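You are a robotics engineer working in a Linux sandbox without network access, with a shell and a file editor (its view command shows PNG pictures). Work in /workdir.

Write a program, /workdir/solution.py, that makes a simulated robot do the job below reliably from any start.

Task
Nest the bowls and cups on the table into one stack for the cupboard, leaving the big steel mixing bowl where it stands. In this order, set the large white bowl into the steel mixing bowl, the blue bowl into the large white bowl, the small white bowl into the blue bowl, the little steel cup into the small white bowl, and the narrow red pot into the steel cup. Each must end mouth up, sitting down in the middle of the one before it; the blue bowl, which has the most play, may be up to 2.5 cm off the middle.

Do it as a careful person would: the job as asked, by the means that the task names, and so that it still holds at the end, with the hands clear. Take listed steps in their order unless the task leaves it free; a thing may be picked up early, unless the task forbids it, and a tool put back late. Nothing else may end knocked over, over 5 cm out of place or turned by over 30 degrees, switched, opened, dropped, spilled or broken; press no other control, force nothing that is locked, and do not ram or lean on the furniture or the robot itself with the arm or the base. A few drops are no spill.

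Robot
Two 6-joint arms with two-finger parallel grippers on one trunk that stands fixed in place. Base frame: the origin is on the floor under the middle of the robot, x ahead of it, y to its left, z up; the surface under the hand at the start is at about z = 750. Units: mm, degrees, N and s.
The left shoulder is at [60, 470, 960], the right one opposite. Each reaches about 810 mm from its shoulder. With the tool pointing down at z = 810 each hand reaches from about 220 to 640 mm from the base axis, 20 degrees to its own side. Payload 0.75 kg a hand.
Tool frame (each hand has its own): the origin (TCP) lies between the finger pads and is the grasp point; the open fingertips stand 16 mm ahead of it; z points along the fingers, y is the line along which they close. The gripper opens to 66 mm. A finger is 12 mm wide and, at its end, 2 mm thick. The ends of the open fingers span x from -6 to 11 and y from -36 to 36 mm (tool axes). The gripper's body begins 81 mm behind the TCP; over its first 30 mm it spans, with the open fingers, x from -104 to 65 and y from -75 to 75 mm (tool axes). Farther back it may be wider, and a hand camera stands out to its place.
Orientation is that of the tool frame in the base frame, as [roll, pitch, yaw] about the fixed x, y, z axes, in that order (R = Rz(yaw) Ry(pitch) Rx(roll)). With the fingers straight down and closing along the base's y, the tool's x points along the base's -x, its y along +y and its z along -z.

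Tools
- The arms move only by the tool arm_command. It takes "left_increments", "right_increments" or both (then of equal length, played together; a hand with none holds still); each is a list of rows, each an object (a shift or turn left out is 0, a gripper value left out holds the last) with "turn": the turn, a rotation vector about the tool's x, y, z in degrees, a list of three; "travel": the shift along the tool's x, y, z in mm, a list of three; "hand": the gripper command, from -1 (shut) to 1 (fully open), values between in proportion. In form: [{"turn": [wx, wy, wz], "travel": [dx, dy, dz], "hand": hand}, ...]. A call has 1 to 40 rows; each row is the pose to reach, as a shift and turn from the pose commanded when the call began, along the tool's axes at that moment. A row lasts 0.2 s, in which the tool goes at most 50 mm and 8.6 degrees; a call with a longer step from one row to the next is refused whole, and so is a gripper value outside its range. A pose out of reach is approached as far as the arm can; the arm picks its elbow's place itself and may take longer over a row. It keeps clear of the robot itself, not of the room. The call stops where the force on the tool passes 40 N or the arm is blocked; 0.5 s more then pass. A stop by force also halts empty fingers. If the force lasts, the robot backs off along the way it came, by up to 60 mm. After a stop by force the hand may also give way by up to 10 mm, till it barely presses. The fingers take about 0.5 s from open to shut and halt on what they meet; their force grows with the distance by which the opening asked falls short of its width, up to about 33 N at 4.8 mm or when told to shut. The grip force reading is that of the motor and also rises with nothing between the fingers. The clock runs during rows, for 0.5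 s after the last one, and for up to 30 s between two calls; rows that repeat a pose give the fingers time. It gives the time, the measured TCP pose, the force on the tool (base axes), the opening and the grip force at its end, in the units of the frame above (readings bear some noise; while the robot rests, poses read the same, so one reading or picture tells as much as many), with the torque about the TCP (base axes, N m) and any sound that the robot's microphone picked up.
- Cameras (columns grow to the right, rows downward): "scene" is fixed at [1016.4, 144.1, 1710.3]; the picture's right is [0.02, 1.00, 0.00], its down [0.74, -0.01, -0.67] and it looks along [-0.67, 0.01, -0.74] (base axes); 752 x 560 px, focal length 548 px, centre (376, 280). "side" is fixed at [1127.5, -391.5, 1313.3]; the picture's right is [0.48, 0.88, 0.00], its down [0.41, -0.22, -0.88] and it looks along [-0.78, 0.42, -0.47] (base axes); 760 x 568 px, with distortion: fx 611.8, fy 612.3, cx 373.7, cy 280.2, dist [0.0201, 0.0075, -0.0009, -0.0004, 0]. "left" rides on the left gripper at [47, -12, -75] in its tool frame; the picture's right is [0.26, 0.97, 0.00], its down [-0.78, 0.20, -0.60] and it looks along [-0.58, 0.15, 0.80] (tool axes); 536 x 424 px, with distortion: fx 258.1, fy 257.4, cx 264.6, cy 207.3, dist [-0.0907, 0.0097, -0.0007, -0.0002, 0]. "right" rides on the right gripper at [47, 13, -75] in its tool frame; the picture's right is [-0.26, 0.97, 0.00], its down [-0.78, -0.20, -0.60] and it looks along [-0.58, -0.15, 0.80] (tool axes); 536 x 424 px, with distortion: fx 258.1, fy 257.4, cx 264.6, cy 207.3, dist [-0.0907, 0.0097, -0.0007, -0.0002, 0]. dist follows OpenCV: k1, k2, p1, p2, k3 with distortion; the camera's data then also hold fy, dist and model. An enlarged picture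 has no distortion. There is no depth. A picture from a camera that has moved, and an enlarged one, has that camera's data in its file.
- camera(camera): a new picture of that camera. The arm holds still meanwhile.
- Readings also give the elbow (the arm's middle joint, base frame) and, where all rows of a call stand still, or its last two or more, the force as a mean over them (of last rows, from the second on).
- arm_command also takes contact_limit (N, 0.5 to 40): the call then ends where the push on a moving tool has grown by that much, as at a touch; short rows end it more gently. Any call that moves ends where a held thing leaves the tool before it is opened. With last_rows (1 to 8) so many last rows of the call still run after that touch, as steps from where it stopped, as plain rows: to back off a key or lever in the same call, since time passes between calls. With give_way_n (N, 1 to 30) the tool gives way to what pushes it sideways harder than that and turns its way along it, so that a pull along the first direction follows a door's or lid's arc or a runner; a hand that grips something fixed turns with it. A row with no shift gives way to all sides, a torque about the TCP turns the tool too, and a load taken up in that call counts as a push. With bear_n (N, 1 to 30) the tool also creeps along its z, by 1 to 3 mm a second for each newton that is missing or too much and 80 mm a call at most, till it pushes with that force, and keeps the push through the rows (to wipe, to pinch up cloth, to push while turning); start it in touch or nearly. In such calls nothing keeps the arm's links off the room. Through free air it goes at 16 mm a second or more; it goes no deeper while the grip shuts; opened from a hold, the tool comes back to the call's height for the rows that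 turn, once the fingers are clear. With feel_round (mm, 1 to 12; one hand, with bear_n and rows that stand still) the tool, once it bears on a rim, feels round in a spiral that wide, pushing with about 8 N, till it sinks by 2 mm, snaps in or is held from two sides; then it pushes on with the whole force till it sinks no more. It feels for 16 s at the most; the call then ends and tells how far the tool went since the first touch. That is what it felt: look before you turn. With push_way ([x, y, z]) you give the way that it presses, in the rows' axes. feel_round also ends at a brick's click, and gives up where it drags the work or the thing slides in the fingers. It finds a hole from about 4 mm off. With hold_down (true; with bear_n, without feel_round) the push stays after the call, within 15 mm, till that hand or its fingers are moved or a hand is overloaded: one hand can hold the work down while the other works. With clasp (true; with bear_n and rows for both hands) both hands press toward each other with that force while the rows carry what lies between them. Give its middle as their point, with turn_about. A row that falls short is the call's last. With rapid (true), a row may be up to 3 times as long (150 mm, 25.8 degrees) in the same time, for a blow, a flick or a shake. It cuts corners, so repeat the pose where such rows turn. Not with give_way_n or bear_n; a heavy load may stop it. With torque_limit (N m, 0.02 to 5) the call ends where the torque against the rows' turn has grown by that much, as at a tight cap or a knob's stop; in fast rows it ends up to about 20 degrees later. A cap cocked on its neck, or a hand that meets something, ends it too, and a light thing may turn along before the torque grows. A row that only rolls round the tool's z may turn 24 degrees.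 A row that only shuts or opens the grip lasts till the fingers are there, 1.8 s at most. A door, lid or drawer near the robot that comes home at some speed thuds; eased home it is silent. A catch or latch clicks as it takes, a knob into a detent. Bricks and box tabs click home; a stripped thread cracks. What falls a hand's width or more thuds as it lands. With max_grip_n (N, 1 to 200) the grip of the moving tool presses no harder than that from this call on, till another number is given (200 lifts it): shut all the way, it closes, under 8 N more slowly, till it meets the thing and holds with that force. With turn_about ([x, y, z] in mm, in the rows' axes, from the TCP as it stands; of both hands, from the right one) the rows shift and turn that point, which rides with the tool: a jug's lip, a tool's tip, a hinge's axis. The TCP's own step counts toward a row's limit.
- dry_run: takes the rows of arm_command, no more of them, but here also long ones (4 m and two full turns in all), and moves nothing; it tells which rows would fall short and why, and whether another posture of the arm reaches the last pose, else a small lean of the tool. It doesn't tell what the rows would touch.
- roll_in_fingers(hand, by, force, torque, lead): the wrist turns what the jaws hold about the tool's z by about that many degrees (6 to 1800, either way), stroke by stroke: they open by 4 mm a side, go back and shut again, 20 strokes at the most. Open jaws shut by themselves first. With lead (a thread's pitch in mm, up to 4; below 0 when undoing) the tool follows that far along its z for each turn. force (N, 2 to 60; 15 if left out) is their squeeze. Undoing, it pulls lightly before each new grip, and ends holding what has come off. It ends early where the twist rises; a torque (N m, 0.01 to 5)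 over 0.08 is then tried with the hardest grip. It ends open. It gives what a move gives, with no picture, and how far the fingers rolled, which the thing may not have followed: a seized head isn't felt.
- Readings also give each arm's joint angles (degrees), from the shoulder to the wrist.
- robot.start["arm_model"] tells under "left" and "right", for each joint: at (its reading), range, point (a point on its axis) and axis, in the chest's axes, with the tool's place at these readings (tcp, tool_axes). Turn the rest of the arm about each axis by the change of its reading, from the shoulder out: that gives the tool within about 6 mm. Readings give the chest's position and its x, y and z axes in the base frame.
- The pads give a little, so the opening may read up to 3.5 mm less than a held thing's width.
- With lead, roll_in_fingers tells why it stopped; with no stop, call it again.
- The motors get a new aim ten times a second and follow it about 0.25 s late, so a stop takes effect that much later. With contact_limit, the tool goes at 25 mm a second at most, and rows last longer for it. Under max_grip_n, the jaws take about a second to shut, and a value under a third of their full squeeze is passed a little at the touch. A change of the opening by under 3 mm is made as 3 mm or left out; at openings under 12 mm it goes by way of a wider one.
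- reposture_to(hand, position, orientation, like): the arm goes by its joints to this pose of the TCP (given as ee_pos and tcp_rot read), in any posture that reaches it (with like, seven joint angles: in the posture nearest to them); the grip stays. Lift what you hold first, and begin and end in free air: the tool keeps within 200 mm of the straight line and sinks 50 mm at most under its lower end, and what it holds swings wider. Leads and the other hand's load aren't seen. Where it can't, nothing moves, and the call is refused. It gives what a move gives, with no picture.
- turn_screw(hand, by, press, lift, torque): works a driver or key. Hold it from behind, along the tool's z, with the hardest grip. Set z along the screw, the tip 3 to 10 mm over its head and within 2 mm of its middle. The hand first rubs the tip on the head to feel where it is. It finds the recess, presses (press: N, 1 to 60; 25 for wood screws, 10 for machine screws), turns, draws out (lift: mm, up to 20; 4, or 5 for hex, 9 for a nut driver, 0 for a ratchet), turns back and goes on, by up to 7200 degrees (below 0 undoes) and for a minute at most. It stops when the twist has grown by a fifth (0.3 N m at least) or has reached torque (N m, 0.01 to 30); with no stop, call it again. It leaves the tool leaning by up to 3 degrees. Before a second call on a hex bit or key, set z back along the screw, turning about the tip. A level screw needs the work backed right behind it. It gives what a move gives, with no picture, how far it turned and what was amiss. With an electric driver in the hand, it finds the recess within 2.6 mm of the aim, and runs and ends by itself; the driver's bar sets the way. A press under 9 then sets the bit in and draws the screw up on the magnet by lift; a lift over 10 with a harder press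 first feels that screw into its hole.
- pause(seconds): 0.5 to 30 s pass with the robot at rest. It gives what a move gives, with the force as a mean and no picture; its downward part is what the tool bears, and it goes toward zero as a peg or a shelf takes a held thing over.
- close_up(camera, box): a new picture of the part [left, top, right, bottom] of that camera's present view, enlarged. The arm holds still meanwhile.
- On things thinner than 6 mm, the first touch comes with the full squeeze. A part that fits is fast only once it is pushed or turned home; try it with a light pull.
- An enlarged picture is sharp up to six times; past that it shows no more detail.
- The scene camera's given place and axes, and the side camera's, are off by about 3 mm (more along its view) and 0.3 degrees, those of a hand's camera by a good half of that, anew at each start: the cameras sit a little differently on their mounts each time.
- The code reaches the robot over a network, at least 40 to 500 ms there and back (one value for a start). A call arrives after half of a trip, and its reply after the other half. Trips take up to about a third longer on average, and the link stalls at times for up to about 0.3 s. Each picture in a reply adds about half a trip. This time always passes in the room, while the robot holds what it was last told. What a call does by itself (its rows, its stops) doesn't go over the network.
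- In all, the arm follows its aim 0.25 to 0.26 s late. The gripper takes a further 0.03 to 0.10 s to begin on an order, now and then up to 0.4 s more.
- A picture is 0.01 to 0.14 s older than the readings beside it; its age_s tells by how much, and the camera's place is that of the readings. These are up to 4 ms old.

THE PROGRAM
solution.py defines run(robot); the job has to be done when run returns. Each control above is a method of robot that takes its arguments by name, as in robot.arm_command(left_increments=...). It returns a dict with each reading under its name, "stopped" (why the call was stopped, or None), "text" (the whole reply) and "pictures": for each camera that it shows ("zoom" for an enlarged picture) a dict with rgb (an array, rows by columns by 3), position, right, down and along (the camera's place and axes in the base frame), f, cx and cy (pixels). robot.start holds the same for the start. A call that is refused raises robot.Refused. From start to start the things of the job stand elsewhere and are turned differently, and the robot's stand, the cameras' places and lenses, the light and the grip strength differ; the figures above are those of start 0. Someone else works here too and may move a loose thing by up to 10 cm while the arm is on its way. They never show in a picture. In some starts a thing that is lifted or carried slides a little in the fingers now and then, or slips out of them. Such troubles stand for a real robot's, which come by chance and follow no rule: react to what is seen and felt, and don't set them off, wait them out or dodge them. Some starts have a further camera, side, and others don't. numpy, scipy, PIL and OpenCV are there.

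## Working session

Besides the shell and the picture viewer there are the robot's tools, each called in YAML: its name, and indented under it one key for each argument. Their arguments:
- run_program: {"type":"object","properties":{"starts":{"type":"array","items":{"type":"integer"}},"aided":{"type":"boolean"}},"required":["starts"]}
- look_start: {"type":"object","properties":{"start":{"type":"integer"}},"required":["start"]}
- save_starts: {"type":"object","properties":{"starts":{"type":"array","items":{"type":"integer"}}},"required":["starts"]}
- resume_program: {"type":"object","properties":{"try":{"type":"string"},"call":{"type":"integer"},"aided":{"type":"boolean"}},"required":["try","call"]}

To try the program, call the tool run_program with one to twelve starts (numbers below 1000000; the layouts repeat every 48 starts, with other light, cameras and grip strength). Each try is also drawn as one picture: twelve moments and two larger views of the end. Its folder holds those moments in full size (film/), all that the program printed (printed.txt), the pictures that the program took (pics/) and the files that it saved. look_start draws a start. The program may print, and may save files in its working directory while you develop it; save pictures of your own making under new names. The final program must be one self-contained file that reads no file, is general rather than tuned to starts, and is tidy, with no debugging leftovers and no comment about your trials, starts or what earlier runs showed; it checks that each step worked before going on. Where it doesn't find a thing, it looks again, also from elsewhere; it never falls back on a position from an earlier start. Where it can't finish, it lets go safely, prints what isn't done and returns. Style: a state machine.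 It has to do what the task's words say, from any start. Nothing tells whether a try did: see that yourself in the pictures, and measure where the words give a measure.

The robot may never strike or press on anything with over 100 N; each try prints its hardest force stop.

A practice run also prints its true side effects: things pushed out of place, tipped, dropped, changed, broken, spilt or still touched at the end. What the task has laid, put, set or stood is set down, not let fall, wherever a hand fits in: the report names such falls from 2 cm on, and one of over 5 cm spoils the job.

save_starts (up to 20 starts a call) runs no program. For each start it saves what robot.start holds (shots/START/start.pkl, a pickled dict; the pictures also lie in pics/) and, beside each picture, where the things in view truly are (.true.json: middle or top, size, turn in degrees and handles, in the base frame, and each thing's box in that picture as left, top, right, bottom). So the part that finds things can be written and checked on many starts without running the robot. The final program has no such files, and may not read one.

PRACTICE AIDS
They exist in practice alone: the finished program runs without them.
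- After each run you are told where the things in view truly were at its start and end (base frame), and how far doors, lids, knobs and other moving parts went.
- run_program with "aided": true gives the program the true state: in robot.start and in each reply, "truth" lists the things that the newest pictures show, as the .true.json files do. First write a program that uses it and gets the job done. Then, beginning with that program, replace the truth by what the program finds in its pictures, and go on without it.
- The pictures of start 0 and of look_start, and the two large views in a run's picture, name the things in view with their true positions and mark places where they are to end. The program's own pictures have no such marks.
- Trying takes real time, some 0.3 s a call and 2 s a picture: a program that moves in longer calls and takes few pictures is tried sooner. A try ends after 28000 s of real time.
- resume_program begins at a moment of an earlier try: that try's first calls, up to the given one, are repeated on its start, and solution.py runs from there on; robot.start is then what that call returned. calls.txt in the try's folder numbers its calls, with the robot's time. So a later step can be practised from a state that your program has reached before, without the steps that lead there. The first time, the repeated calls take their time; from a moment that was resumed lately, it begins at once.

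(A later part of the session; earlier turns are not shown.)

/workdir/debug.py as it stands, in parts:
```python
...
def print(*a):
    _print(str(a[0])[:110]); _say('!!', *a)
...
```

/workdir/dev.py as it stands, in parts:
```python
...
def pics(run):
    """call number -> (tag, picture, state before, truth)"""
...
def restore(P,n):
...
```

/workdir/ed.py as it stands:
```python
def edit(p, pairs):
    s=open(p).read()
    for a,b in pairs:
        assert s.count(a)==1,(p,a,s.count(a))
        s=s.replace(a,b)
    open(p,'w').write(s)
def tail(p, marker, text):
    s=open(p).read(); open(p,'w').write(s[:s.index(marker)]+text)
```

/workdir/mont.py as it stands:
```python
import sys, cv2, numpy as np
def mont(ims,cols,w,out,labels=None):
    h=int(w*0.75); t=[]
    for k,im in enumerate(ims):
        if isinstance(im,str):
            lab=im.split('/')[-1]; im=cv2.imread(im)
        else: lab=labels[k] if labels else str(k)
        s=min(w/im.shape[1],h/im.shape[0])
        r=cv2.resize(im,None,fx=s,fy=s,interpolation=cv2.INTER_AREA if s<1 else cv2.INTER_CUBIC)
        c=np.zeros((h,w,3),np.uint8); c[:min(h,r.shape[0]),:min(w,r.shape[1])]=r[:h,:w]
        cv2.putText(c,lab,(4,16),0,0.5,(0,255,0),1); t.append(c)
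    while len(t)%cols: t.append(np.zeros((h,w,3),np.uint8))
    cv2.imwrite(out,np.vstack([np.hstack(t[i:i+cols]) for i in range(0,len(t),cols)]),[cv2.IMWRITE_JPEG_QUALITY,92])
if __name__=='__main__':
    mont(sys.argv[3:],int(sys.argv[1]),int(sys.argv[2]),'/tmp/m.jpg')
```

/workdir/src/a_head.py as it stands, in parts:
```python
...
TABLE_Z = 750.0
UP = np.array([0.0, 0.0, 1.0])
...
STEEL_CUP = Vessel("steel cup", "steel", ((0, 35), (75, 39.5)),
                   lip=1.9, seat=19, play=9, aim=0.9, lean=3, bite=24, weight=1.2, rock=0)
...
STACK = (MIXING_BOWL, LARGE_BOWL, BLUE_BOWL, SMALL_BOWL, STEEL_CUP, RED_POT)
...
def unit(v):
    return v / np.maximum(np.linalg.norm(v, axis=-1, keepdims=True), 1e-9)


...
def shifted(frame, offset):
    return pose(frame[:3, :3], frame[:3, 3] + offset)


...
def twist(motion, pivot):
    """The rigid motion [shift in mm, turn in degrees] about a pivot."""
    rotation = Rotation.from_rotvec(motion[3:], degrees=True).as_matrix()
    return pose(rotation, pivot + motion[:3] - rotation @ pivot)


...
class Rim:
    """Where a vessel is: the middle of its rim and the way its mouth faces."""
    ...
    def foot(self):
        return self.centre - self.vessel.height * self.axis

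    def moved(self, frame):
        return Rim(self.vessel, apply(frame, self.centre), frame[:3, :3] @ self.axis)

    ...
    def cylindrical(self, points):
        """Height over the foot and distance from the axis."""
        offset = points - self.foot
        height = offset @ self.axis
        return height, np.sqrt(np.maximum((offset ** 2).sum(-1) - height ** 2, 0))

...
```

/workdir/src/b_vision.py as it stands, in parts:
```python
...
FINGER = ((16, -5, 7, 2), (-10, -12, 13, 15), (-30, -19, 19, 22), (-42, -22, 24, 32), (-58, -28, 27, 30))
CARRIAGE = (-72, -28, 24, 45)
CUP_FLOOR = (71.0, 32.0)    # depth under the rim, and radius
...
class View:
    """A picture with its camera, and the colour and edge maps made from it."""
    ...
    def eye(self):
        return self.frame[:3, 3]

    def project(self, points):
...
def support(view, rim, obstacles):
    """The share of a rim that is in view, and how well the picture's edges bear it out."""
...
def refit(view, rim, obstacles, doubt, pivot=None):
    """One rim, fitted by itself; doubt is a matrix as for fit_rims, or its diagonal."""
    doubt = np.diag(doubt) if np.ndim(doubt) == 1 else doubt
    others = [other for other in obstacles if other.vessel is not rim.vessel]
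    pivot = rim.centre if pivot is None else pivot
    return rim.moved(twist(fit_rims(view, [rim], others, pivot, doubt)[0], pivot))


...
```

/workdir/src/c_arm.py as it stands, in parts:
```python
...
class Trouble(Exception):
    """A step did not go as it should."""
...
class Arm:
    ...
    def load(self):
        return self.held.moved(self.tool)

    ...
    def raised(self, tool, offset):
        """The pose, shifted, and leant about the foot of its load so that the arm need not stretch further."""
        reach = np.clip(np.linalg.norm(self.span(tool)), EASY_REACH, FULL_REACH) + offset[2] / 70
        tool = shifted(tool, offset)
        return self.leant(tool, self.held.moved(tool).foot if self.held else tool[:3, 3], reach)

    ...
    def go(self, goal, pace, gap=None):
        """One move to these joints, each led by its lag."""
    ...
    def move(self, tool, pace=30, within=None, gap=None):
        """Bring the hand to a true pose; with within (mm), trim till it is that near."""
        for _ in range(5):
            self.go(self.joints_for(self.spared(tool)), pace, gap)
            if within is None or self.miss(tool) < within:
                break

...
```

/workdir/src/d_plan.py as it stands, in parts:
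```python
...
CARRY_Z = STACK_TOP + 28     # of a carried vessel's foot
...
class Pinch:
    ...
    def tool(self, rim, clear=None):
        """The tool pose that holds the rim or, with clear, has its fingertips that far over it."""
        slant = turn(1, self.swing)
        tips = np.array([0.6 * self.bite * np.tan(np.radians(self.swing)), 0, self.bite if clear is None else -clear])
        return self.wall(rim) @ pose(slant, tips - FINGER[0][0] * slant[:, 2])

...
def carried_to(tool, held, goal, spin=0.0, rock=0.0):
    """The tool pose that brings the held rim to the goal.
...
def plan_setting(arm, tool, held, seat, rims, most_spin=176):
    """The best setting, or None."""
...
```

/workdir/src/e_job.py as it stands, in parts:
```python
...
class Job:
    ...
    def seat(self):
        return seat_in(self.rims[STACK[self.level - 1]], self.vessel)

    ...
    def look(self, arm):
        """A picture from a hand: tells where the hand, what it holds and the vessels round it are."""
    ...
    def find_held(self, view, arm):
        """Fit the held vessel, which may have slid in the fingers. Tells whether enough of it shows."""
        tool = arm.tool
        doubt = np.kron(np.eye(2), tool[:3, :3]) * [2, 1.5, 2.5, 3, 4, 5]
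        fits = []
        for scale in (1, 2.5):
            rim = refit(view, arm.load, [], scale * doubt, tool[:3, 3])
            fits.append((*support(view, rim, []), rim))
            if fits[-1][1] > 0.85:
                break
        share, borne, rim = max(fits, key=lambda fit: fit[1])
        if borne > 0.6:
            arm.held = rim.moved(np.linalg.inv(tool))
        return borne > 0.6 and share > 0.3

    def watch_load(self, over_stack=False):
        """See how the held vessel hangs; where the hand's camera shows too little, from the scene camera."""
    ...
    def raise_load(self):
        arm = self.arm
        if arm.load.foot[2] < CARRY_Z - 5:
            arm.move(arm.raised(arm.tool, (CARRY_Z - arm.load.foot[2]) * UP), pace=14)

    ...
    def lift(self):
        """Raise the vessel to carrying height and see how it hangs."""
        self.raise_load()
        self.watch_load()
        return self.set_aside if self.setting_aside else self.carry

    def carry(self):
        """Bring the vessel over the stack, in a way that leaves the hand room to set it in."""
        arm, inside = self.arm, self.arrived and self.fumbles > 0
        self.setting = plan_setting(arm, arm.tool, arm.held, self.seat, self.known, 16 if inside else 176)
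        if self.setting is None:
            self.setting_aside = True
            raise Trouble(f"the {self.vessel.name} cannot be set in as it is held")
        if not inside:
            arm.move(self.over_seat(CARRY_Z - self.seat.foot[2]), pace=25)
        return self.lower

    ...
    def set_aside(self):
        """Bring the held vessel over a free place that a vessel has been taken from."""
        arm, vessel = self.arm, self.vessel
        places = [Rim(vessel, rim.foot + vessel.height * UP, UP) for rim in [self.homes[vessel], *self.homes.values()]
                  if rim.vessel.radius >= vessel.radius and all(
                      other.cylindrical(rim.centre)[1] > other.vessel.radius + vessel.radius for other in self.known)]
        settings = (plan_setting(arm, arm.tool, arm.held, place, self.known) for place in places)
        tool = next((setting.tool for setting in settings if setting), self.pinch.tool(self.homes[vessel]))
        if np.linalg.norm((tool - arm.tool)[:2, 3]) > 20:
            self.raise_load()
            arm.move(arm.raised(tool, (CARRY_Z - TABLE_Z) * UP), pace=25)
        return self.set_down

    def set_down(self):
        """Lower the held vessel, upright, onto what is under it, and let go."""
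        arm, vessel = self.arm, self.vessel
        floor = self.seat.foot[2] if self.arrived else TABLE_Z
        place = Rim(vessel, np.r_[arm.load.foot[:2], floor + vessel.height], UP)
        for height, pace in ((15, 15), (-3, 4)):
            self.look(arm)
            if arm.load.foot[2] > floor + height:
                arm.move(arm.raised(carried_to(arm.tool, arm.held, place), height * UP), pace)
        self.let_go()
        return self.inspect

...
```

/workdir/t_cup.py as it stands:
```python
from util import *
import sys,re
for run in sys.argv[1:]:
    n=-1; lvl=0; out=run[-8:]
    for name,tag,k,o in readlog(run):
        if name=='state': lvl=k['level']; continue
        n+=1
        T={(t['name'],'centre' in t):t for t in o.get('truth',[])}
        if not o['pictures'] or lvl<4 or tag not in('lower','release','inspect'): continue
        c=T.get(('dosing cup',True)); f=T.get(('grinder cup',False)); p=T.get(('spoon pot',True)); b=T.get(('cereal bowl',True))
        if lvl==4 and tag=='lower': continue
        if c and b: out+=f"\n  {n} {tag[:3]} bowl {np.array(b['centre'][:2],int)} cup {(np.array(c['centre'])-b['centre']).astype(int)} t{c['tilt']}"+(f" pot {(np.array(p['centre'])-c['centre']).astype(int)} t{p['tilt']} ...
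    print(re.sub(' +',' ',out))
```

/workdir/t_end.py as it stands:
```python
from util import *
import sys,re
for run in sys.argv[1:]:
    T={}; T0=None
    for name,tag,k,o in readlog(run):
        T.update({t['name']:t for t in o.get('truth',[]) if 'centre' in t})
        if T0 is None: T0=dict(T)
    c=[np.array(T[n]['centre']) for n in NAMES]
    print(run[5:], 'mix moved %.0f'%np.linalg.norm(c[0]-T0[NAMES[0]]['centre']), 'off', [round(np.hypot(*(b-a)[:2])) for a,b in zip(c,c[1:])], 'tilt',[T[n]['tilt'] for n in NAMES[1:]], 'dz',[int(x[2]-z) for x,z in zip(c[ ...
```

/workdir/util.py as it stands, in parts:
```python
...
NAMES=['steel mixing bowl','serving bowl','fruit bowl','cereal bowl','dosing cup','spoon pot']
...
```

run_program:
  starts: [16,19,20,21,22,23,24,25]
  aided: true

```text
start 16: the program ran to its end; ended at 364 s after 223 calls; force stops 0; side effects: none; picture: runs/026_start16/film.png
truly, at the start (base frame, mm): serving bowl middle [520.0, 210.0, 808.0], turned -90.0 degrees; mixing bowl top [480.0, -50.0, 754.0], turned -90.0 degrees; fruit bowl middle [500.0, -300.0, 786.0], turned -90.0 degrees; serving bowl top [520.0, 210.0, 761.0], turned -90.0 degrees; cereal bowl middle [245.0, 120.0, 785.0], turned -92.0 degrees; fruit bowl top [500.0, -300.0, 761.0], turned -90.0 degrees; dosing cup middle [277.0, -14.0, 788.0], turned -56.0 degrees; bowl top [245.0, 120.0, 761.0], turned -92.0 degrees; spoon pot middle [238.0, -293.0, 793.0], turned 105.0 degrees; grinder cup top [277.0, -14.0, 754.0], turned -56.0 degrees; steel mixing bowl middle [480.0, -50.0, 812.0], turned -90.0 degrees
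truly, at the end (base frame, mm): serving bowl middle [480.0, -52.0, 812.0], turned -108.0 degrees; mixing bowl top [480.0, -50.0, 754.0], turned -90.0 degrees; fruit bowl middle [476.0, -55.0, 801.0], turned -82.0 degrees; serving bowl top [480.0, -52.0, 765.0], turned -108.0 degrees; cereal bowl middle [478.0, -54.0, 810.0], turned -113.0 degrees; fruit bowl top [476.0, -55.0, 776.0], turned -82.0 degrees; dosing cup middle [478.0, -54.0, 832.0], turned -101.0 degrees; bowl top [478.0, -54.0, 787.0], turned -113.0 degrees; spoon pot middle [479.0, -55.0, 844.0], turned -135.0 degrees; grinder cup top [479.0, -54.0, 798.0], turned -101.0 degrees
lift: the blue bowl does not hang as it should
lift: the blue bowl does not hang as it should
lift: the blue bowl does not hang as it should
lift: the blue bowl does not hang as it should
lift: the small white bowl does not hang as it should
lift: the small white bowl does not hang as it should
lift: the small white bowl does not hang as it should
lift: the small white bowl does not hang as it should
Done: all five are nested in the steel mixing bowl

start 19: the program ran to its end; ended at 295 s after 160 calls; force stops 0; side effects: none; picture: runs/026_start19/film.png
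truly, at the start (base frame, mm): serving bowl middle [520.0, 310.0, 808.0], turned -90.0 degrees; mixing bowl top [480.0, 50.0, 754.0], turned -90.0 degrees; fruit bowl middle [500.0, -200.0, 786.0], turned -90.0 degrees; serving bowl top [520.0, 310.0, 761.0], turned -90.0 degrees; cereal bowl middle [300.0, 260.0, 785.0], turned -90.0 degrees; fruit bowl top [500.0, -200.0, 761.0], turned -90.0 degrees; dosing cup middle [254.0, 26.0, 788.0], turned -168.0 degrees; bowl top [300.0, 260.0, 761.0], turned -90.0 degrees; spoon pot middle [276.0, -225.0, 793.0], turned -6.0 degrees; grinder cup top [254.0, 26.0, 754.0], turned -168.0 degrees; steel mixing bowl middle [480.0, 50.0, 812.0], turned -90.0 degrees
truly, at the end (base frame, mm): serving bowl middle [480.0, 51.0, 812.0], turned -101.0 degrees; mixing bowl top [480.0, 50.0, 754.0], turned -90.0 degrees; fruit bowl middle [487.0, 47.0, 801.0], turned -93.0 degrees; serving bowl top [480.0, 51.0, 765.0], turned -101.0 degrees; cereal bowl middle [486.0, 50.0, 810.0], turned -61.0 degrees; fruit bowl top [487.0, 47.0, 776.0], turned -93.0 degrees; dosing cup middle [486.0, 50.0, 832.0], turned -128.0 degrees; bowl top [486.0, 50.0, 787.0], turned -61.0 degrees; spoon pot middle [487.0, 51.0, 843.0], turned 148.0 degrees; grinder cup top [487.0, 50.0, 798.0], turned -128.0 degrees
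Done: all five are nested in the steel mixing bowl

start 20: the program ran to its end; ended at 327 s after 157 calls; force stops 0; side effects: none; picture: runs/026_start20/film.png
truly, at the start (base frame, mm): serving bowl middle [520.0, 260.0, 808.0], turned -90.0 degrees; mixing bowl top [480.0, 0.0, 754.0], turned -90.0 degrees; fruit bowl middle [500.0, -250.0, 786.0], turned -90.0 degrees; serving bowl top [520.0, 260.0, 761.0], turned -90.0 degrees; cereal bowl middle [260.0, 223.0, 785.0], turned -6.0 degrees; fruit bowl top [500.0, -250.0, 761.0], turned -90.0 degrees; dosing cup middle [265.0, -10.0, 788.0], turned -26.0 degrees; bowl top [260.0, 223.0, 761.0], turned -6.0 degrees; spoon pot middle [237.0, -316.0, 793.0], turned 150.0 degrees; grinder cup top [265.0, -10.0, 754.0], turned -26.0 degrees; steel mixing bowl middle [480.0, 0.0, 812.0], turned -90.0 degrees
truly, at the end (base frame, mm): serving bowl middle [479.0, 0.0, 812.0], turned -108.0 degrees; mixing bowl top [480.0, 0.0, 754.0], turned -90.0 degrees; fruit bowl middle [480.0, -4.0, 801.0], turned -80.0 degrees; serving bowl top [479.0, 0.0, 765.0], turned -108.0 degrees; cereal bowl middle [479.0, -1.0, 810.0], turned 39.0 degrees; fruit bowl top [480.0, -4.0, 776.0], turned -80.0 degrees; dosing cup middle [479.0, -1.0, 832.0], turned -3.0 degrees; bowl top [479.0, -1.0, 787.0], turned 39.0 degrees; spoon pot middle [481.0, -1.0, 843.0], turned -74.0 degrees; grinder cup top [482.0, 0.0, 798.0], turned -3.0 degrees
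Done: all five are nested in the steel mixing bowl

start 21: the program ran to its end; ended at 301 s after 161 calls; force stops 0; side effects: none; picture: runs/026_start21/film.png
truly, at the start (base frame, mm): serving bowl middle [520.0, 260.0, 808.0], turned -90.0 degrees; mixing bowl top [480.0, 0.0, 754.0], turned -90.0 degrees; fruit bowl middle [500.0, -250.0, 786.0], turned -90.0 degrees; serving bowl top [520.0, 260.0, 761.0], turned -90.0 degrees; cereal bowl middle [256.0, 255.0, 785.0], turned 14.0 degrees; fruit bowl top [500.0, -250.0, 761.0], turned -90.0 degrees; dosing cup middle [270.0, -40.0, 788.0], turned -137.0 degrees; bowl top [256.0, 255.0, 761.0], turned 14.0 degrees; spoon pot middle [251.0, -191.0, 793.0], turned -167.0 degrees; grinder cup top [270.0, -40.0, 754.0], turned -137.0 degrees; steel mixing bowl middle [480.0, 0.0, 812.0], turned -90.0 degrees
truly, at the end (base frame, mm): serving bowl middle [480.0, -2.0, 812.0], turned -102.0 degrees; fruit bowl middle [482.0, -9.0, 801.0], turned -78.0 degrees; serving bowl top [480.0, -2.0, 765.0], turned -102.0 degrees; cereal bowl middle [481.0, -6.0, 810.0], turned 42.0 degrees; fruit bowl top [482.0, -9.0, 776.0], turned -78.0 degrees; dosing cup middle [481.0, -6.0, 832.0], turned -170.0 degrees; bowl top [481.0, -6.0, 787.0], turned 42.0 degrees; spoon pot middle [481.0, -6.0, 844.0], turned -42.0 degrees; grinder cup top [482.0, -5.0, 798.0], turned -170.0 degrees
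approach: the red pot is not where it was
Done: all five are nested in the steel mixing bowl

start 22: the program ran to its end; ended at 312 s after 174 calls; force stops 0; side effects: none; picture: runs/026_start22/film.png
truly, at the start (base frame, mm): serving bowl middle [520.0, 260.0, 808.0], turned -90.0 degrees; mixing bowl top [480.0, 0.0, 754.0], turned -90.0 degrees; fruit bowl middle [500.0, -250.0, 786.0], turned -90.0 degrees; serving bowl top [520.0, 260.0, 761.0], turned -90.0 degrees; cereal bowl middle [300.0, 210.0, 785.0], turned -90.0 degrees; fruit bowl top [500.0, -250.0, 761.0], turned -90.0 degrees; dosing cup middle [253.0, 1.0, 788.0], turned -7.0 degrees; bowl top [300.0, 210.0, 761.0], turned -90.0 degrees; spoon pot middle [259.0, -214.0, 793.0], turned 18.0 degrees; grinder cup top [253.0, 1.0, 754.0], turned -7.0 degrees; steel mixing bowl middle [480.0, 0.0, 812.0], turned -90.0 degrees
truly, at the end (base frame, mm): serving bowl middle [482.0, -1.0, 812.0], turned -101.0 degrees; fruit bowl middle [478.0, -7.0, 801.0], turned -82.0 degrees; serving bowl top [482.0, -1.0, 765.0], turned -101.0 degrees; cereal bowl middle [479.0, -3.0, 810.0], turned -89.0 degrees; fruit bowl top [478.0, -7.0, 776.0], turned -82.0 degrees; dosing cup middle [479.0, -4.0, 832.0], turned -25.0 degrees; bowl top [479.0, -3.0, 787.0], turned -89.0 degrees; spoon pot middle [480.0, -4.0, 843.0], turned 142.0 degrees; grinder cup top [481.0, 0.0, 799.0], turned -25.0 degrees
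lift: stopped in row 10 (right hand): the held thing left the tool; the commanded pose is now the measured one
Done: all five are nested in the steel mixing bowl

start 23: the program ran to its end; ended at 287 s after 153 calls; force stops 0; side effects: none; picture: runs/026_start23/film.png
truly, at the start (base frame, mm): serving bowl middle [520.0, 260.0, 808.0], turned -90.0 degrees; mixing bowl top [480.0, 0.0, 754.0], turned -90.0 degrees; fruit bowl middle [500.0, -250.0, 786.0], turned -90.0 degrees; cereal bowl middle [258.0, 118.0, 785.0], turned -87.0 degrees; fruit bowl top [500.0, -250.0, 761.0], turned -90.0 degrees; dosing cup middle [267.0, -183.0, 788.0], turned -39.0 degrees; bowl top [258.0, 118.0, 761.0], turned -87.0 degrees; spoon pot middle [280.0, -316.0, 793.0], turned 168.0 degrees; grinder cup top [267.0, -183.0, 754.0], turned -39.0 degrees; steel mixing bowl middle [480.0, 0.0, 812.0], turned -90.0 degrees
truly, at the end (base frame, mm): serving bowl middle [482.0, -2.0, 812.0], turned -108.0 degrees; mixing bowl top [480.0, 0.0, 754.0], turned -90.0 degrees; fruit bowl middle [482.0, -4.0, 801.0], turned -74.0 degrees; serving bowl top [482.0, -2.0, 765.0], turned -108.0 degrees; cereal bowl middle [482.0, -6.0, 810.0], turned -114.0 degrees; fruit bowl top [482.0, -4.0, 776.0], turned -74.0 degrees; dosing cup middle [482.0, -6.0, 832.0], turned 67.0 degrees; bowl top [482.0, -6.0, 787.0], turned -114.0 degrees; spoon pot middle [483.0, -6.0, 843.0], turned -84.0 degrees; grinder cup top [483.0, -6.0, 798.0], turned 67.0 degrees
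Done: all five are nested in the steel mixing bowl

start 24: the program ran to its end; ended at 364 s after 195 calls; force stops 0; side effects: none; picture: runs/026_start24/film.png
truly, at the start (base frame, mm): serving bowl middle [520.0, 260.0, 808.0], turned -90.0 degrees; mixing bowl top [480.0, 0.0, 754.0], turned -90.0 degrees; fruit bowl middle [500.0, -250.0, 786.0], turned -90.0 degrees; serving bowl top [520.0, 260.0, 761.0], turned -90.0 degrees; cereal bowl middle [261.0, 157.0, 785.0], turned -96.0 degrees; fruit bowl top [500.0, -250.0, 761.0], turned -90.0 degrees; dosing cup middle [239.0, -82.0, 788.0], turned -166.0 degrees; bowl top [261.0, 157.0, 761.0], turned -96.0 degrees; spoon pot middle [265.0, -341.0, 793.0], turned -7.0 degrees; grinder cup top [239.0, -82.0, 754.0], turned -166.0 degrees; steel mixing bowl middle [480.0, 0.0, 812.0], turned -90.0 degrees
truly, at the end (base frame, mm): serving bowl middle [481.0, -1.0, 812.0], turned -108.0 degrees; mixing bowl top [480.0, 0.0, 754.0], turned -90.0 degrees; fruit bowl middle [486.0, -3.0, 801.0], turned -68.0 degrees; serving bowl top [481.0, -1.0, 765.0], turned -108.0 degrees; cereal bowl middle [486.0, -2.0, 810.0], turned -137.0 degrees; fruit bowl top [486.0, -3.0, 776.0], turned -68.0 degrees; dosing cup middle [486.0, -3.0, 832.0], turned 153.0 degrees; bowl top [486.0, -2.0, 787.0], turned -137.0 degrees; spoon pot middle [487.0, -2.0, 843.0], turned 115.0 degrees; grinder cup top [488.0, 0.0, 798.0], turned 153.0 degrees
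lift: stopped in row 11 (right hand): the held thing left the tool; the commanded pose is now the measured one
lift: stopped in row 10 (right hand): the held thing left the tool; the commanded pose is now the measured one
approach: the red pot is not where it was
Done: all five are nested in the steel mixing bowl

start 25: the program ran to its end; ended at 308 s after 165 calls; force stops 0; side effects: none; picture: runs/026_start25/film.png
truly, at the start (base frame, mm): serving bowl middle [570.0, 260.0, 808.0], turned -90.0 degrees; mixing bowl top [530.0, 0.0, 754.0], turned -90.0 degrees; fruit bowl middle [550.0, -250.0, 786.0], turned -90.0 degrees; serving bowl top [570.0, 260.0, 761.0], turned -90.0 degrees; cereal bowl middle [304.0, 197.0, 785.0], turned -1.0 degrees; fruit bowl top [550.0, -250.0, 761.0], turned -90.0 degrees; dosing cup middle [314.0, 55.0, 788.0], turned 169.0 degrees; bowl top [304.0, 197.0, 761.0], turned -1.0 degrees; spoon pot middle [308.0, -320.0, 793.0], turned -32.0 degrees; grinder cup top [314.0, 55.0, 754.0], turned 169.0 degrees; steel mixing bowl middle [530.0, 0.0, 812.0], turned -90.0 degrees
truly, at the end (base frame, mm): serving bowl middle [528.0, -4.0, 812.0], turned -106.0 degrees; mixing bowl top [530.0, 0.0, 754.0], turned -90.0 degrees; fruit bowl middle [531.0, -7.0, 801.0], turned -74.0 degrees; serving bowl top [528.0, -4.0, 765.0], turned -106.0 degrees; cereal bowl middle [535.0, -7.0, 810.0], turned 33.0 degrees; fruit bowl top [531.0, -7.0, 776.0], turned -74.0 degrees; dosing cup middle [536.0, -7.0, 832.0], turned 146.0 degrees; bowl top [535.0, -7.0, 787.0], turned 33.0 degrees; spoon pot middle [535.0, -8.0, 843.0], turned 102.0 degrees; grinder cup top [534.0, -7.0, 798.0], turned 146.0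 degrees
approach: the red pot is not where it was
Done: all five are nested in the steel mixing bowl
```

```bash
cd /workdir && python3 t_end.py runs/026*; grep -B8 -m1 "does not hang" runs/026_start16/dbg.txt | cut -c1-170;  grep -B6 -m1 "small white bowl does not hang" runs/026_start16/dbg.txt | cut -c1-170; for r in runs/0{11,16,17,25,26}_*; do grep -B4 "!! .*left the tool" $r/dbg.txt | grep "^==" | sed "s|^|$r |"; done; ls runs/026_start16/*afar*; python3 t_cup.py runs/026_start{22,20}
```

```text
026_start16 mix moved 0 off [2, 5, 2, 0, 1] tilt [0, 0, 0, 1, 1] dz [0, 0, 0, 0, 1]
026_start19 mix moved 0 off [1, 8, 3, 0, 1] tilt [0, 0, 0, 2, 1] dz [0, 0, 0, 0, 0]
026_start20 mix moved 0 off [1, 4, 3, 0, 2] tilt [0, 0, 0, 6, 3] dz [0, 0, 0, 0, 0]
026_start21 mix moved 0 off [2, 7, 3, 0, 0] tilt [0, 0, 0, 2, 2] dz [0, 0, 0, 0, 1]
026_start22 mix moved 0 off [2, 7, 4, 1, 1] tilt [0, 0, 0, 8, 5] dz [0, 0, 0, 0, 0]
026_start23 mix moved 0 off [3, 2, 2, 0, 1] tilt [0, 0, 0, 1, 1] dz [0, 0, 0, 0, 0]
026_start24 mix moved 0 off [1, 5, 1, 1, 1] tilt [0, 0, 0, 5, 2] dz [0, 0, 0, 0, 0]
026_start25 mix moved 0 off [4, 4, 4, 1, 1] tilt [0, 0, 0, 3, 2] dz [0, 0, 0, 0, 0]
== grip blue bowl call 44 t=78.6
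 46 look r corr [0. 0. 0. 0. 0. 0.] 2:0.2/0.94 0.2s
 held [15.7 -65.4 6. ] [4.6 -11.6] gap 4.0 mid [508.5 -308.8 788. ] ax [0. -4.5] err [4.5 1.2 -0. ] T.tilt 5 [0. -5.]
== lift blue bowl call 46 t=80.1
 47 go r [442. -321. 963.] [21. 2. 108. 2. 54. -88.] miss [-0.5 -1.3 -1.5 -0. -0. -0.1] F 14
 48 look r corr [0.5 -0. -0.9 -0.1 -0.3 -0. ] 5:0.4/1.00 2:0.2/0.27 0.2s
 held [15.7 -65.4 6. ] [4.6 -11.6] gap 4.6 mid [509.1 -310.4 936.8] ax [-0.4 -4.3] err [17.1 3.6 45.8] T.tilt 22 [21. 5.]
 49 afar 0.9/0.00 mid [509.1 -310.4 936.8] ax [-0.4 -4.3] err [17.1 3.6 45.8] T.tilt 22 [21. 5.]
!! lift: the blue bowl does not hang as it should
 held [4.6 -58.2 7.3] [1. -11.9] gap 5.6 mid [249.7 118.8 784.5] ax [0.8 -0.5] err [2.7 -1.2 -0.5] T.tilt 0
== lift small white bowl call 111 t=179.1
 112 go r [238. 60. 967.] [71. 33. 60. 3. 72. -98.] miss [1.9 -1.9 1.1 -0. -0.2 -0.2] F 16
 113 look r corr [0. -0.1 -0.8 -0. -0.4 -0. ] 4:0.4/0.88 3:0.3/0.19 0.2s
 held [4.6 -58.2 7.3] [1. -11.9] gap 4.8 mid [252.2 117.1 937.8] ax [0.1 -0.5] err [7.2 1.1 29.8] T.tilt 11 [2. 10.]
 114 afar 0.8/0.01 mid [252.2 117.1 937.8] ax [0.1 -0.5] err [7.2 1.1 29.8] T.tilt 11 [2. 10.]
!! lift: the small white bowl does not hang as it should
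runs/011_start2 == lift small white bowl call 73 t=137.3
runs/016_start26 == lift blue bowl call 46 t=81.1
runs/016_start26 == lift blue bowl call 63 t=112.1
runs/017_start11 == lift blue bowl call 50 t=82.3
runs/017_start11 == lift steel cup call 123 t=232.4
runs/017_start7 == lift small white bowl call 85 t=148.6
runs/025_start15 == lift steel cup call 101 t=182.4
runs/026_start22 == lift blue bowl call 48 t=77.3
runs/026_start24 == lift blue bowl call 46 t=78.5
runs/026_start24 == lift red pot call 150 t=278.9
runs/026_start16/v021_afar.jpg
runs/026_start16/v027_afar.jpg
runs/026_start16/v030_afar.jpg
runs/026_start16/v049_afar.jpg
runs/026_start16/v052_afar.jpg
runs/026_start16/v055_afar.jpg
runs/026_start16/v058_afar.jpg
runs/026_start16/v081_afar.jpg
runs/026_start16/v087_afar.jpg
runs/026_start16/v090_afar.jpg
runs/026_start16/v093_afar.jpg
runs/026_start16/v114_afar.jpg
runs/026_start16/v117_afar.jpg
runs/026_start16/v120_afar.jpg
runs/026_start16/v123_afar.jpg
_start22
 143 rel bowl [479 -3] cup [ 0 0 22] t3
 148 ins bowl [478 -4] cup [ 0 0 21] t4
 149 ins bowl [478 -4] cup [ 0 0 21] t4
 161 low bowl [478 -4] cup [ 0 0 21] t4 pot [ -7 -10 116] t8
 162 low bowl [478 -4] cup [ 0 0 21] t4 pot [ -7 -10 116] t8
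 164 low bowl [478 -4] cup [ 0 0 21] t4 pot [ -7 -7 105] t7
 166 low bowl [479 -4] cup [ 0 0 21] t4 pot [-1 -1 22] t4
 168 rel bowl [479 -3] cup [ 0 -1 21] t7 pot [ 1 0 13] t5
 173 ins bowl [479 -3] cup [ 0 -1 22] t8 pot [ 1 0 11] t5
 174 ins bowl [479 -3] cup [ 0 -1 22] t8 pot [ 1 0 11] t5
_start20
 117 rel bowl [479 -2] cup [ 0 0 22] t1
 122 ins bowl [479 -2] cup [ 0 0 21] t1
 123 ins bowl [479 -2] cup [ 0 0 21] t1
 136 low bowl [479 -2] cup [ 0 0 21] t1 pot [ -3 0 118] t10
 137 low bowl [479 -2] cup [ 0 0 21] t1 pot [ -3 0 117] t10
 139 low bowl [479 -2] cup [ 0 0 21] t1 pot [ -1 -1 101] t7
 145 low bowl [481 -3] cup [ 0 0 21] t7 pot [ 1 1 20] t3
 149 low bowl [480 -2] cup [-1 0 21] t7 pot [ 0 0 19] t2
 151 rel bowl [479 -1] cup [ 0 0 22] t5 pot [ 2 0 11] t2
 156 ins bowl [479 -1] cup [ 0 0 22] t6 pot [ 2 0 11] t3
 157 ins bowl [479 -1] cup [ 0 0 22] t6 pot [ 2 0 11] t3
```

```bash
cd /workdir && python3 mont.py 3 520 runs/026_start16/v046_grip.jpg runs/026_start16/v048_lift.jpg runs/026_start16/v049_afar.jpg runs/026_start16/v111_grip.jpg runs/026_start16/v113_lift.jpg runs/026_start16/v114_afar.jpg; awk '/== lift blue bowl call 46/,/== choose/' runs/026_start16/dbg.txt | cut -c1-170 | tail -22
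```

```text
== lift blue bowl call 56 t=90.2
 57 look r corr [-0.3 0.1 -0.2 0. -0. -0. ] 5:0.4/1.00 2:0.2/0.20 0.3s
 held [15.7 -65.4 6. ] [4.6 -11.6] gap 4.6 mid [508.4 -310.2 936.3] ax [-0.4 -4.4] err [15.4 3.8 45.3] T.tilt 22 [23. 5.]
 58 afar 0.9/0.01 mid [508.4 -310.2 936.3] ax [-0.4 -4.4] err [15.4 3.8 45.3] T.tilt 22 [21. 5.]
!! lift: the blue bowl does not hang as it should
== recover blue bowl call 58 t=90.2
== set_aside blue bowl call 59 t=92.5
== set_down blue bowl call 59 t=92.5
 60 look r corr [-0.2 0. -0.2 0.1 -0. 0. ] 5:0.4/1.00 2:0.2/0.19 0.3s
 held [15.7 -65.4 6. ] [4.6 -11.6] gap 4.4 mid [508.2 -310.1 936.1] ax [-0.4 -4.4] err [15.2 3.9 45.1] T.tilt 22 [21. 5.]
 61 go r [445. -314. 832.] [24. 16. 117. -7. 32. -79.] miss [2.6 2.4 4.7 0.5 -0.9 0.2] F 11
 62 look r corr [0. 0. 0. 0. 0. 0.] 2:0.2/0.91 0.2s
 held [19.1 -62.2 16.9] [5. -19.] gap 3.4 mid [507.8 -310.1 795.6] ax [6.4 1.8] err [-5.2 -5.1 9.6] T.tilt 0
 63 go r [445. -310. 819.] [25. 16. 123. -16. 19. -68.] miss [3.6 2.1 7.2 0.4 -1. -0.2] F 16
 65 go r [429. -312. 849.] [26. 10. 124. -13. 25. -71.] miss [-0.1 0.9 -1.5 -0.1 0.2 -0.1] F 16
== inspect blue bowl call 65 t=103.5
 66 go r [427. -310. 944.] [26. -1. 117. -7. 43. -77.] miss [-2.4 1.3 -0.5 0.2 0.1 0. ] F 10
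 67 go r [289. -554. 1084.] [-21. -25. 110. 0. 90. -91.] miss [-0.7 -2. 1.2 0.1 -0. 0.6] F 8
 STACK steel mix 1.0/0.99 mid [481.4 -51.4 812.4] ax [0. 0.] err [1.4 -1.4 0.4] T.tilt 0 [480.0, -50.0, 812.0]
 STACK large whi 1.0/1.00 mid [482.6 -52.2 812. ] ax [-0.2 -0.1] err [2.6 -0.2 -0. ] T.tilt 0 [480.0, -52.0, 812.0]
== survey blue bowl call 69 t=108.7
== choose blue bowl call 70 t=108.7
```

View /tmp/m.jpg

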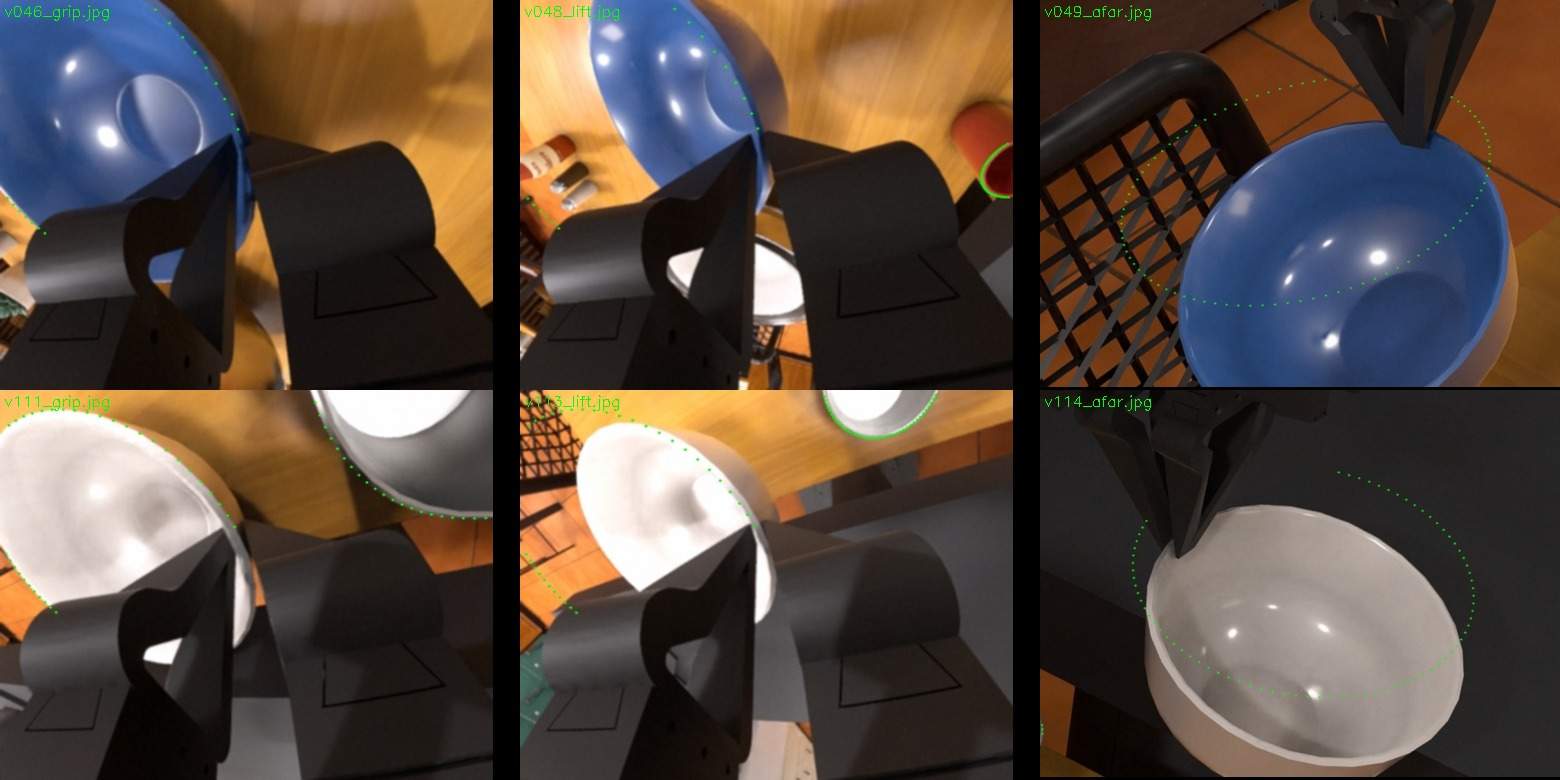

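```bash
cd /workdir && python3 - <<'EOF'
from ed import *
edit('src/e_job.py', [
("""        \"\"\"Fit the held vessel, which may have slid in the fingers. Tells whether enough of it shows.\"\"\"
        tool = arm.tool
        doubt = np.kron(np.eye(2), tool[:3, :3]) * [2, 1.5, 2.5, 3, 4, 5]
        fits = []
        for scale in (1, 2.5):
            rim = refit(view, arm.load, [], scale * doubt, tool[:3, 3])
            fits.append((*support(view, rim, []), rim))
            if fits[-1][1] > 0.85:
                break
        share, borne, rim = max(fits, key=lambda fit: fit[1])
""", """        \"\"\"Fit the held vessel, which may have slid and drooped in the fingers. Tells whether enough of it shows.\"\"\"
        tool, held = arm.tool, arm.held
        doubt = np.kron(np.eye(2), tool[:3, :3]) * [2, 1.5, 2.5, 3, 4, 5]
        down, hinge = unit(held.axis * [-1, 0, -1]), unit(np.cross(held.axis, held.centre))
        fits = []
        for scale, slide, droop in ((1, 0, 0), (2.5, 0, 0), (2, 10, 5), (2, 20, 10), (2, 20, 22)):
            slid = held.moved(shifted(twist(np.r_[0, 0, 0, droop * hinge], FINGERTIPS - slide * down), slide * down))
            rim = refit(view, slid.moved(tool), [], scale * doubt, tool[:3, 3])
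            fits.append((*support(view, rim, []), rim))
            if fits[0][1] > 0.85:
                break
        share, borne, rim = max(fits, key=lambda fit: fit[0] * (fit[1] - 0.6))
"""),
("""        if arm.load.foot[2] < CARRY_Z - 5:""", """        if arm.load.foot[2] < CARRY_Z - 14:"""),
("""        self.raise_load()
        self.watch_load()
        return self.set_aside if self.setting_aside else self.carry
""", """        self.raise_load()
        self.watch_load()
        if self.vessel.height - self.arm.held.cylindrical(FINGERTIPS)[0] < self.pinch.bite / 2:
            self.setting_aside = True
            raise Trouble(f"the {self.vessel.name} has slid in the fingers")
        return self.set_aside if self.setting_aside else self.carry
"""),
("""        if not inside:
            arm.move(""", """        if not inside:
            self.raise_load()
            arm.move("""),
("""        settings = (plan_setting(arm, arm.tool, arm.held, place, self.known) for place in places)
        tool = next((setting.tool for setting in settings if setting), self.pinch.tool(self.homes[vessel]))
        if np.linalg.norm((tool - arm.tool)[:2, 3]) > 20:
            self.raise_load()
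""", """        if arm.load.tilt > 35 or self.homes[vessel].cylindrical(arm.load.centre)[1] > 30:
            settings = (plan_setting(arm, arm.tool, arm.held, place, self.known) for place in places)
            tool = next((setting.tool for setting in settings if setting), self.pinch.tool(self.homes[vessel]))
            self.raise_load()
"""),
("""        \"\"\"Lower the held vessel, upright, onto what is under it, and let go.\"\"\"
        arm, vessel = self.arm, self.vessel
        floor = self.seat.foot[2] if self.arrived else TABLE_Z
        place = Rim(vessel, np.r_[arm.load.foot[:2], floor + vessel.height], UP)
        for height, pace in ((15, 15), (-3, 4)):
            self.look(arm)
            if arm.load.foot[2] > floor + height:
                arm.move(arm.raised(carried_to(arm.tool, arm.held, place), height * UP), pace)
""", """        \"\"\"Lower the held vessel onto what is under it, and let go.\"\"\"
        arm, floor = self.arm, self.seat.foot[2] if self.arrived else TABLE_Z
        for height, pace in ((25, 12), (-3, 4)):
            self.look(arm)
            arm.move(shifted(arm.tool, min(floor + height - arm.load.foot[2], 0) * UP), pace)
"""),
])
edit('src/b_vision.py', [("""CARRIAGE = (""", """FINGERTIPS = np.array([0.0, 0.0, FINGER[0][0]])
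CARRIAGE = (""")])
edit('src/d_plan.py', [("""tips - FINGER[0][0] * slant[:, 2])""", """tips - slant @ FINGERTIPS)""")])
EOF
cat > t_slide.py <<'EOF'
from dev import *
import time,re
for run in sys.argv[1:]:
    P=pics(run); out=run[-8:]
    for n,v in P.items():
        if not isinstance(n,int) or not v[2] or not v[2]['held'] or v[0]!='lift': continue
        T={t['name']:t for t in v[3] if 'centre' in t}
        job,arm=restore(P,n); t=time.time(); view,seen=job.look(arm); r=arm.load; k=STACK.index(r.vessel); tt=T.get(NAMES[k])
        out+=f"\n {n} v{k} {np.round(support(view,r,[]),2)} bite {r.vessel.height-arm.held.cylindrical(FINGERTIPS)[0]:.0f}"+(f" {((r.centre+r.foot)/2-tt['centre']).round().astype(int)} {r.tilt:.0f}/{tt['tilt']}" if tt else '')
    print(re.sub(' +',' ',out).replace('\n',' |'))
EOF
python3 t_slide.py runs/026_*
```

```text
_start16 | 20 v1 [0.14 1. ] bite 25 [ 6 -7 -5] 7/9 | 48 v2 [0.45 0.98] bite 2 [4 0 0] 22/22 | 51 v2 [0.45 0.98] bite 2 [4 0 0] 22/22 | 54 v2 [0.45 0.98] bite 2 [3 0 0] 22/22 | 57 v2 [0.45 0.98] bite 2 [2 0 0] 22/22 | 80 v2 [0.25 0.95] bite 23 [ 5 0 -1] 3/4 | 113 v3 [0.55 1. ] bite 4 [ 2 -3 2] 12/11 | 116 v3 [0.55 1. ] bite 4 [ 1 -3 1] 12/11 | 119 v3 [0.55 1. ] bite 4 [ 1 -3 0] 11/11 | 122 v3 [0.55 1. ] bite 4 [ 1 -3 0] 11/11 | 148 v3 [0.41 0.97] bite 21 [ 3 0 -1] 3/3 | 175 v4 [0.48 0.89] bite 25 [ 1 -2 1] 5/5 | 208 v5 [0.5 0.84] bite 16 [ 4 -1 0] 2/2
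_start19 | 22 v1 [0.1 1. ] bite 17 [ 9 -6 -10] 5/5 | 50 v2 [0.48 1. ] bite 23 [3 4 2] 12/12 | 83 v3 [0.32 0.95] bite 20 [ 0 -1 0] 4/5 | 110 v4 [0.47 0.98] bite 24 [1 1 1] 1/1 | 143 v5 [0.47 0.88] bite 13 [ 4 0 -2] 5/2
_start20 | 20 v1 [0.08 1. ] bite 33 [ 3 -3 0] 3/2 | 48 v2 [0.22 1. ] bite 21 [ 6 2 -1] 4/4 | 79 v3 [0.5 1. ] bite 20 [ 3 -1 -1] 4/4 | 104 v4 [0.45 1. ] bite 25 [4 2 1] 6/6 | 133 v5 [0.46 0.91] bite 16 [6 3 1] 5/5
_start21 | 20 v1 [0.08 1. ] bite 32 [ 0 -10 -1] 3/3 | 51 v2 [0.22 1. ] bite 22 [ 4 -6 -1] 3/4 | 82 v3 [0.48 1. ] bite 21 [ 1 -5 0] 3/4 | 107 v4 [0.43 1. ] bite 24 [ 0 -6 3] 3/3 | 146 v5 [0.44 0.95] bite 14 [ 3 -5 1] 2/3
_start22 | 22 v1 [0.14 0.99] bite 19 [ 14 -11 -9] 6/9 | 67 v2 [0.23 1. ] bite 23 [ 9 -3 -1] 4/5 | 98 v3 [0.43 0.98] bite 21 [ 5 -6 0] 4/4 | 124 v4 [0.47 1. ] bite 25 [ 5 -6 1] 6/6 | 159 v5 [0.47 0.97] bite 16 [ 6 -4 0] 3/3
_start23 | 20 v1 [0.14 1. ] bite 25 [ 6 -4 -5] 8/10 | 48 v2 [0.19 0.94] bite 24 [ 4 0 -1] 5/6 | 78 v3 [0.39 0.97] bite 21 [1 2 0] 3/4 | 104 v4 [0.49 0.96] bite 25 [3 0 1] 5/5 | 138 v5 [0.5 0.93] bite 16 [2 0 2] 2/2
_start24 | 20 v1 [0.14 1. ] bite 24 [ 1 -10 -5] 7/9 | 65 v2 [0.22 1. ] bite 22 [-1 -1 -3] 3/4 | 94 v3 [0.29 1. ] bite 18 [-3 -2 0] 3/2 | 124 v4 [0.48 0.87] bite 26 [-3 -4 0] 5/6 | 179 v5 [0.49 0.94] bite 16 [-1 -1 -1] 4/4
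_start25 | 20 v1 [0.06 1. ] bite 35 [-6 3 1] 2/2 | 48 v2 [0.5 0.98] bite 20 [-3 4 1] 5/5 | 76 v3 [0.28 1. ] bite 21 [-5 2 0] 3/3 | 110 v4 [0.46 0.98] bite 25 [-5 2 2] 6/6 | 149 v5 [0.46 0.98] bite 15 [-2 2 0] 1/2
```

```bash
cd /workdir && python3 - <<'EOF'
from ed import *
edit('src/e_job.py', [
("((1, 0, 0), (2.5, 0, 0), (2, 10, 5), (2, 20, 10), (2, 20, 22))", "((1, 0, 0), (1, 0, 11), (2.5, 0, 0), (2, 10, 5), (2, 20, 10), (2, 20, 22))"),
("            if fits[0][1] > 0.85:", "            if fits[-1][1] > 0.85:"),
("< self.pinch.bite / 2:", "< min(self.pinch.bite / 2, 9):"),
])
EOF
python3 t_slide.py runs/026_* runs/025_* | sed 's/| [0-9]* v[2-5] \[0\.[0-9 .]*\] bite \(1[2-9]\|2[0-9]\)[^|]*//g'
python3 - <<'EOF'
from dev import *
P=pics('runs/017_start11'); k=0; fs=[]
rim=Rim(STEEL_CUP,np.array([326,-71,786.5])+37.5*unit(np.array([.69,-.72,.06])),unit(np.array([.69,-.72,.06])))
for n,v in P.items():
    if isinstance(n,int) and 126<n<160:
        view=View(v[1]); u=view.project((rim.centre+rim.foot)/2); 
        if (u>20).all() and (u<view.size-20).all():
            s=int(110*view.focal[0]/np.linalg.norm(rim.centre-view.eye)); im=cv2.getRectSubPix(v[1]['rgb'][:,:,::-1].copy(),(2*s,2*s),tuple(u)); f=f'/tmp/c{n}_{v[4]}.jpg'; cv2.imwrite(f,cv2.resize(im,(400,400),interpolation=cv2.INTER_CUBIC)); fs.append(f)
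print(fs); os.system('python3 mont.py 4 380 '+' '.join(fs))
EOF
```

```text
_start16 | 20 v1 [0.14 1. ] bite 31 [ 3 -4 -2] 8/9 | 48 v2 [0.45 0.98] bite 2 [4 0 0] 22/22 | 51 v2 [0.45 0.98] bite 2 [4 0 0] 22/22 | 54 v2 [0.45 0.98] bite 2 [3 0 0] 22/22 | 57 v2 [0.45 0.98] bite 2 [2 0 0] 22/22 | 113 v3 [0.55 1. ] bite 4 [ 2 -3 2] 12/11 | 116 v3 [0.55 1. ] bite 4 [ 1 -3 1] 12/11 | 119 v3 [0.55 1. ] bite 4 [ 1 -3 0] 11/11 | 122 v3 [0.55 1. ] bite 4 [ 1 -3 0] 11/11 
_start19 | 22 v1 [0.09 0.88] bite 33 [ 2 -2 -1] 6/5 
_start20 | 20 v1 [0.08 1. ] bite 33 [ 3 -3 0] 3/2 
_start21 | 20 v1 [0.08 1. ] bite 32 [ 0 -10 -1] 3/3 
_start22 | 22 v1 [0.14 0.95] bite 25 [11 -8 -5] 7/9 
_start23 | 20 v1 [0.12 1. ] bite 30 [ 3 -1 -1] 9/10 
_start24 | 20 v1 [0.14 1. ] bite 24 [ 1 -10 -5] 7/9 
_start25 | 20 v1 [0.06 1. ] bite 35 [-6 3 1] 2/2 
_start12 | 20 v1 [0.12 1. ] bite 32 [ 3 2 -1] 10/10 
_start13 | 20 v1 [0.14 1. ] bite 29 [ 8 1 -1] 9/10 
_start14 | 20 v1 [0.08 1. ] bite 31 [-1 -8 -1] 3/3 
_start15 | 20 v1 [0.17 1. ] bite 28 [ 2 -1 -3] 8/9 
_start16 | 20 v1 [0.12 1. ] bite 31 [ 2 -3 -2] 9/10 
_start17 | 20 v1 [0.14 0.92] bite 32 [ 2 0 -1] 10/10 
_start18 | 20 v1 [0.12 1. ] bite 30 [ 7 -1 -3] 9/10 
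_start28 | 20 v1 [0.1 0.9] bite 33 [ 0 -5 10] 2/9 
['/tmp/c130_scene.jpg', '/tmp/c131_zoom.jpg', '/tmp/c132_scene.jpg', '/tmp/c133_side.jpg', '/tmp/c134_zoom.jpg', '/tmp/c136_left.jpg', '/tmp/c139_right.jpg', '/tmp/c148_left.jpg', '/tmp/c151_right.jpg']
```

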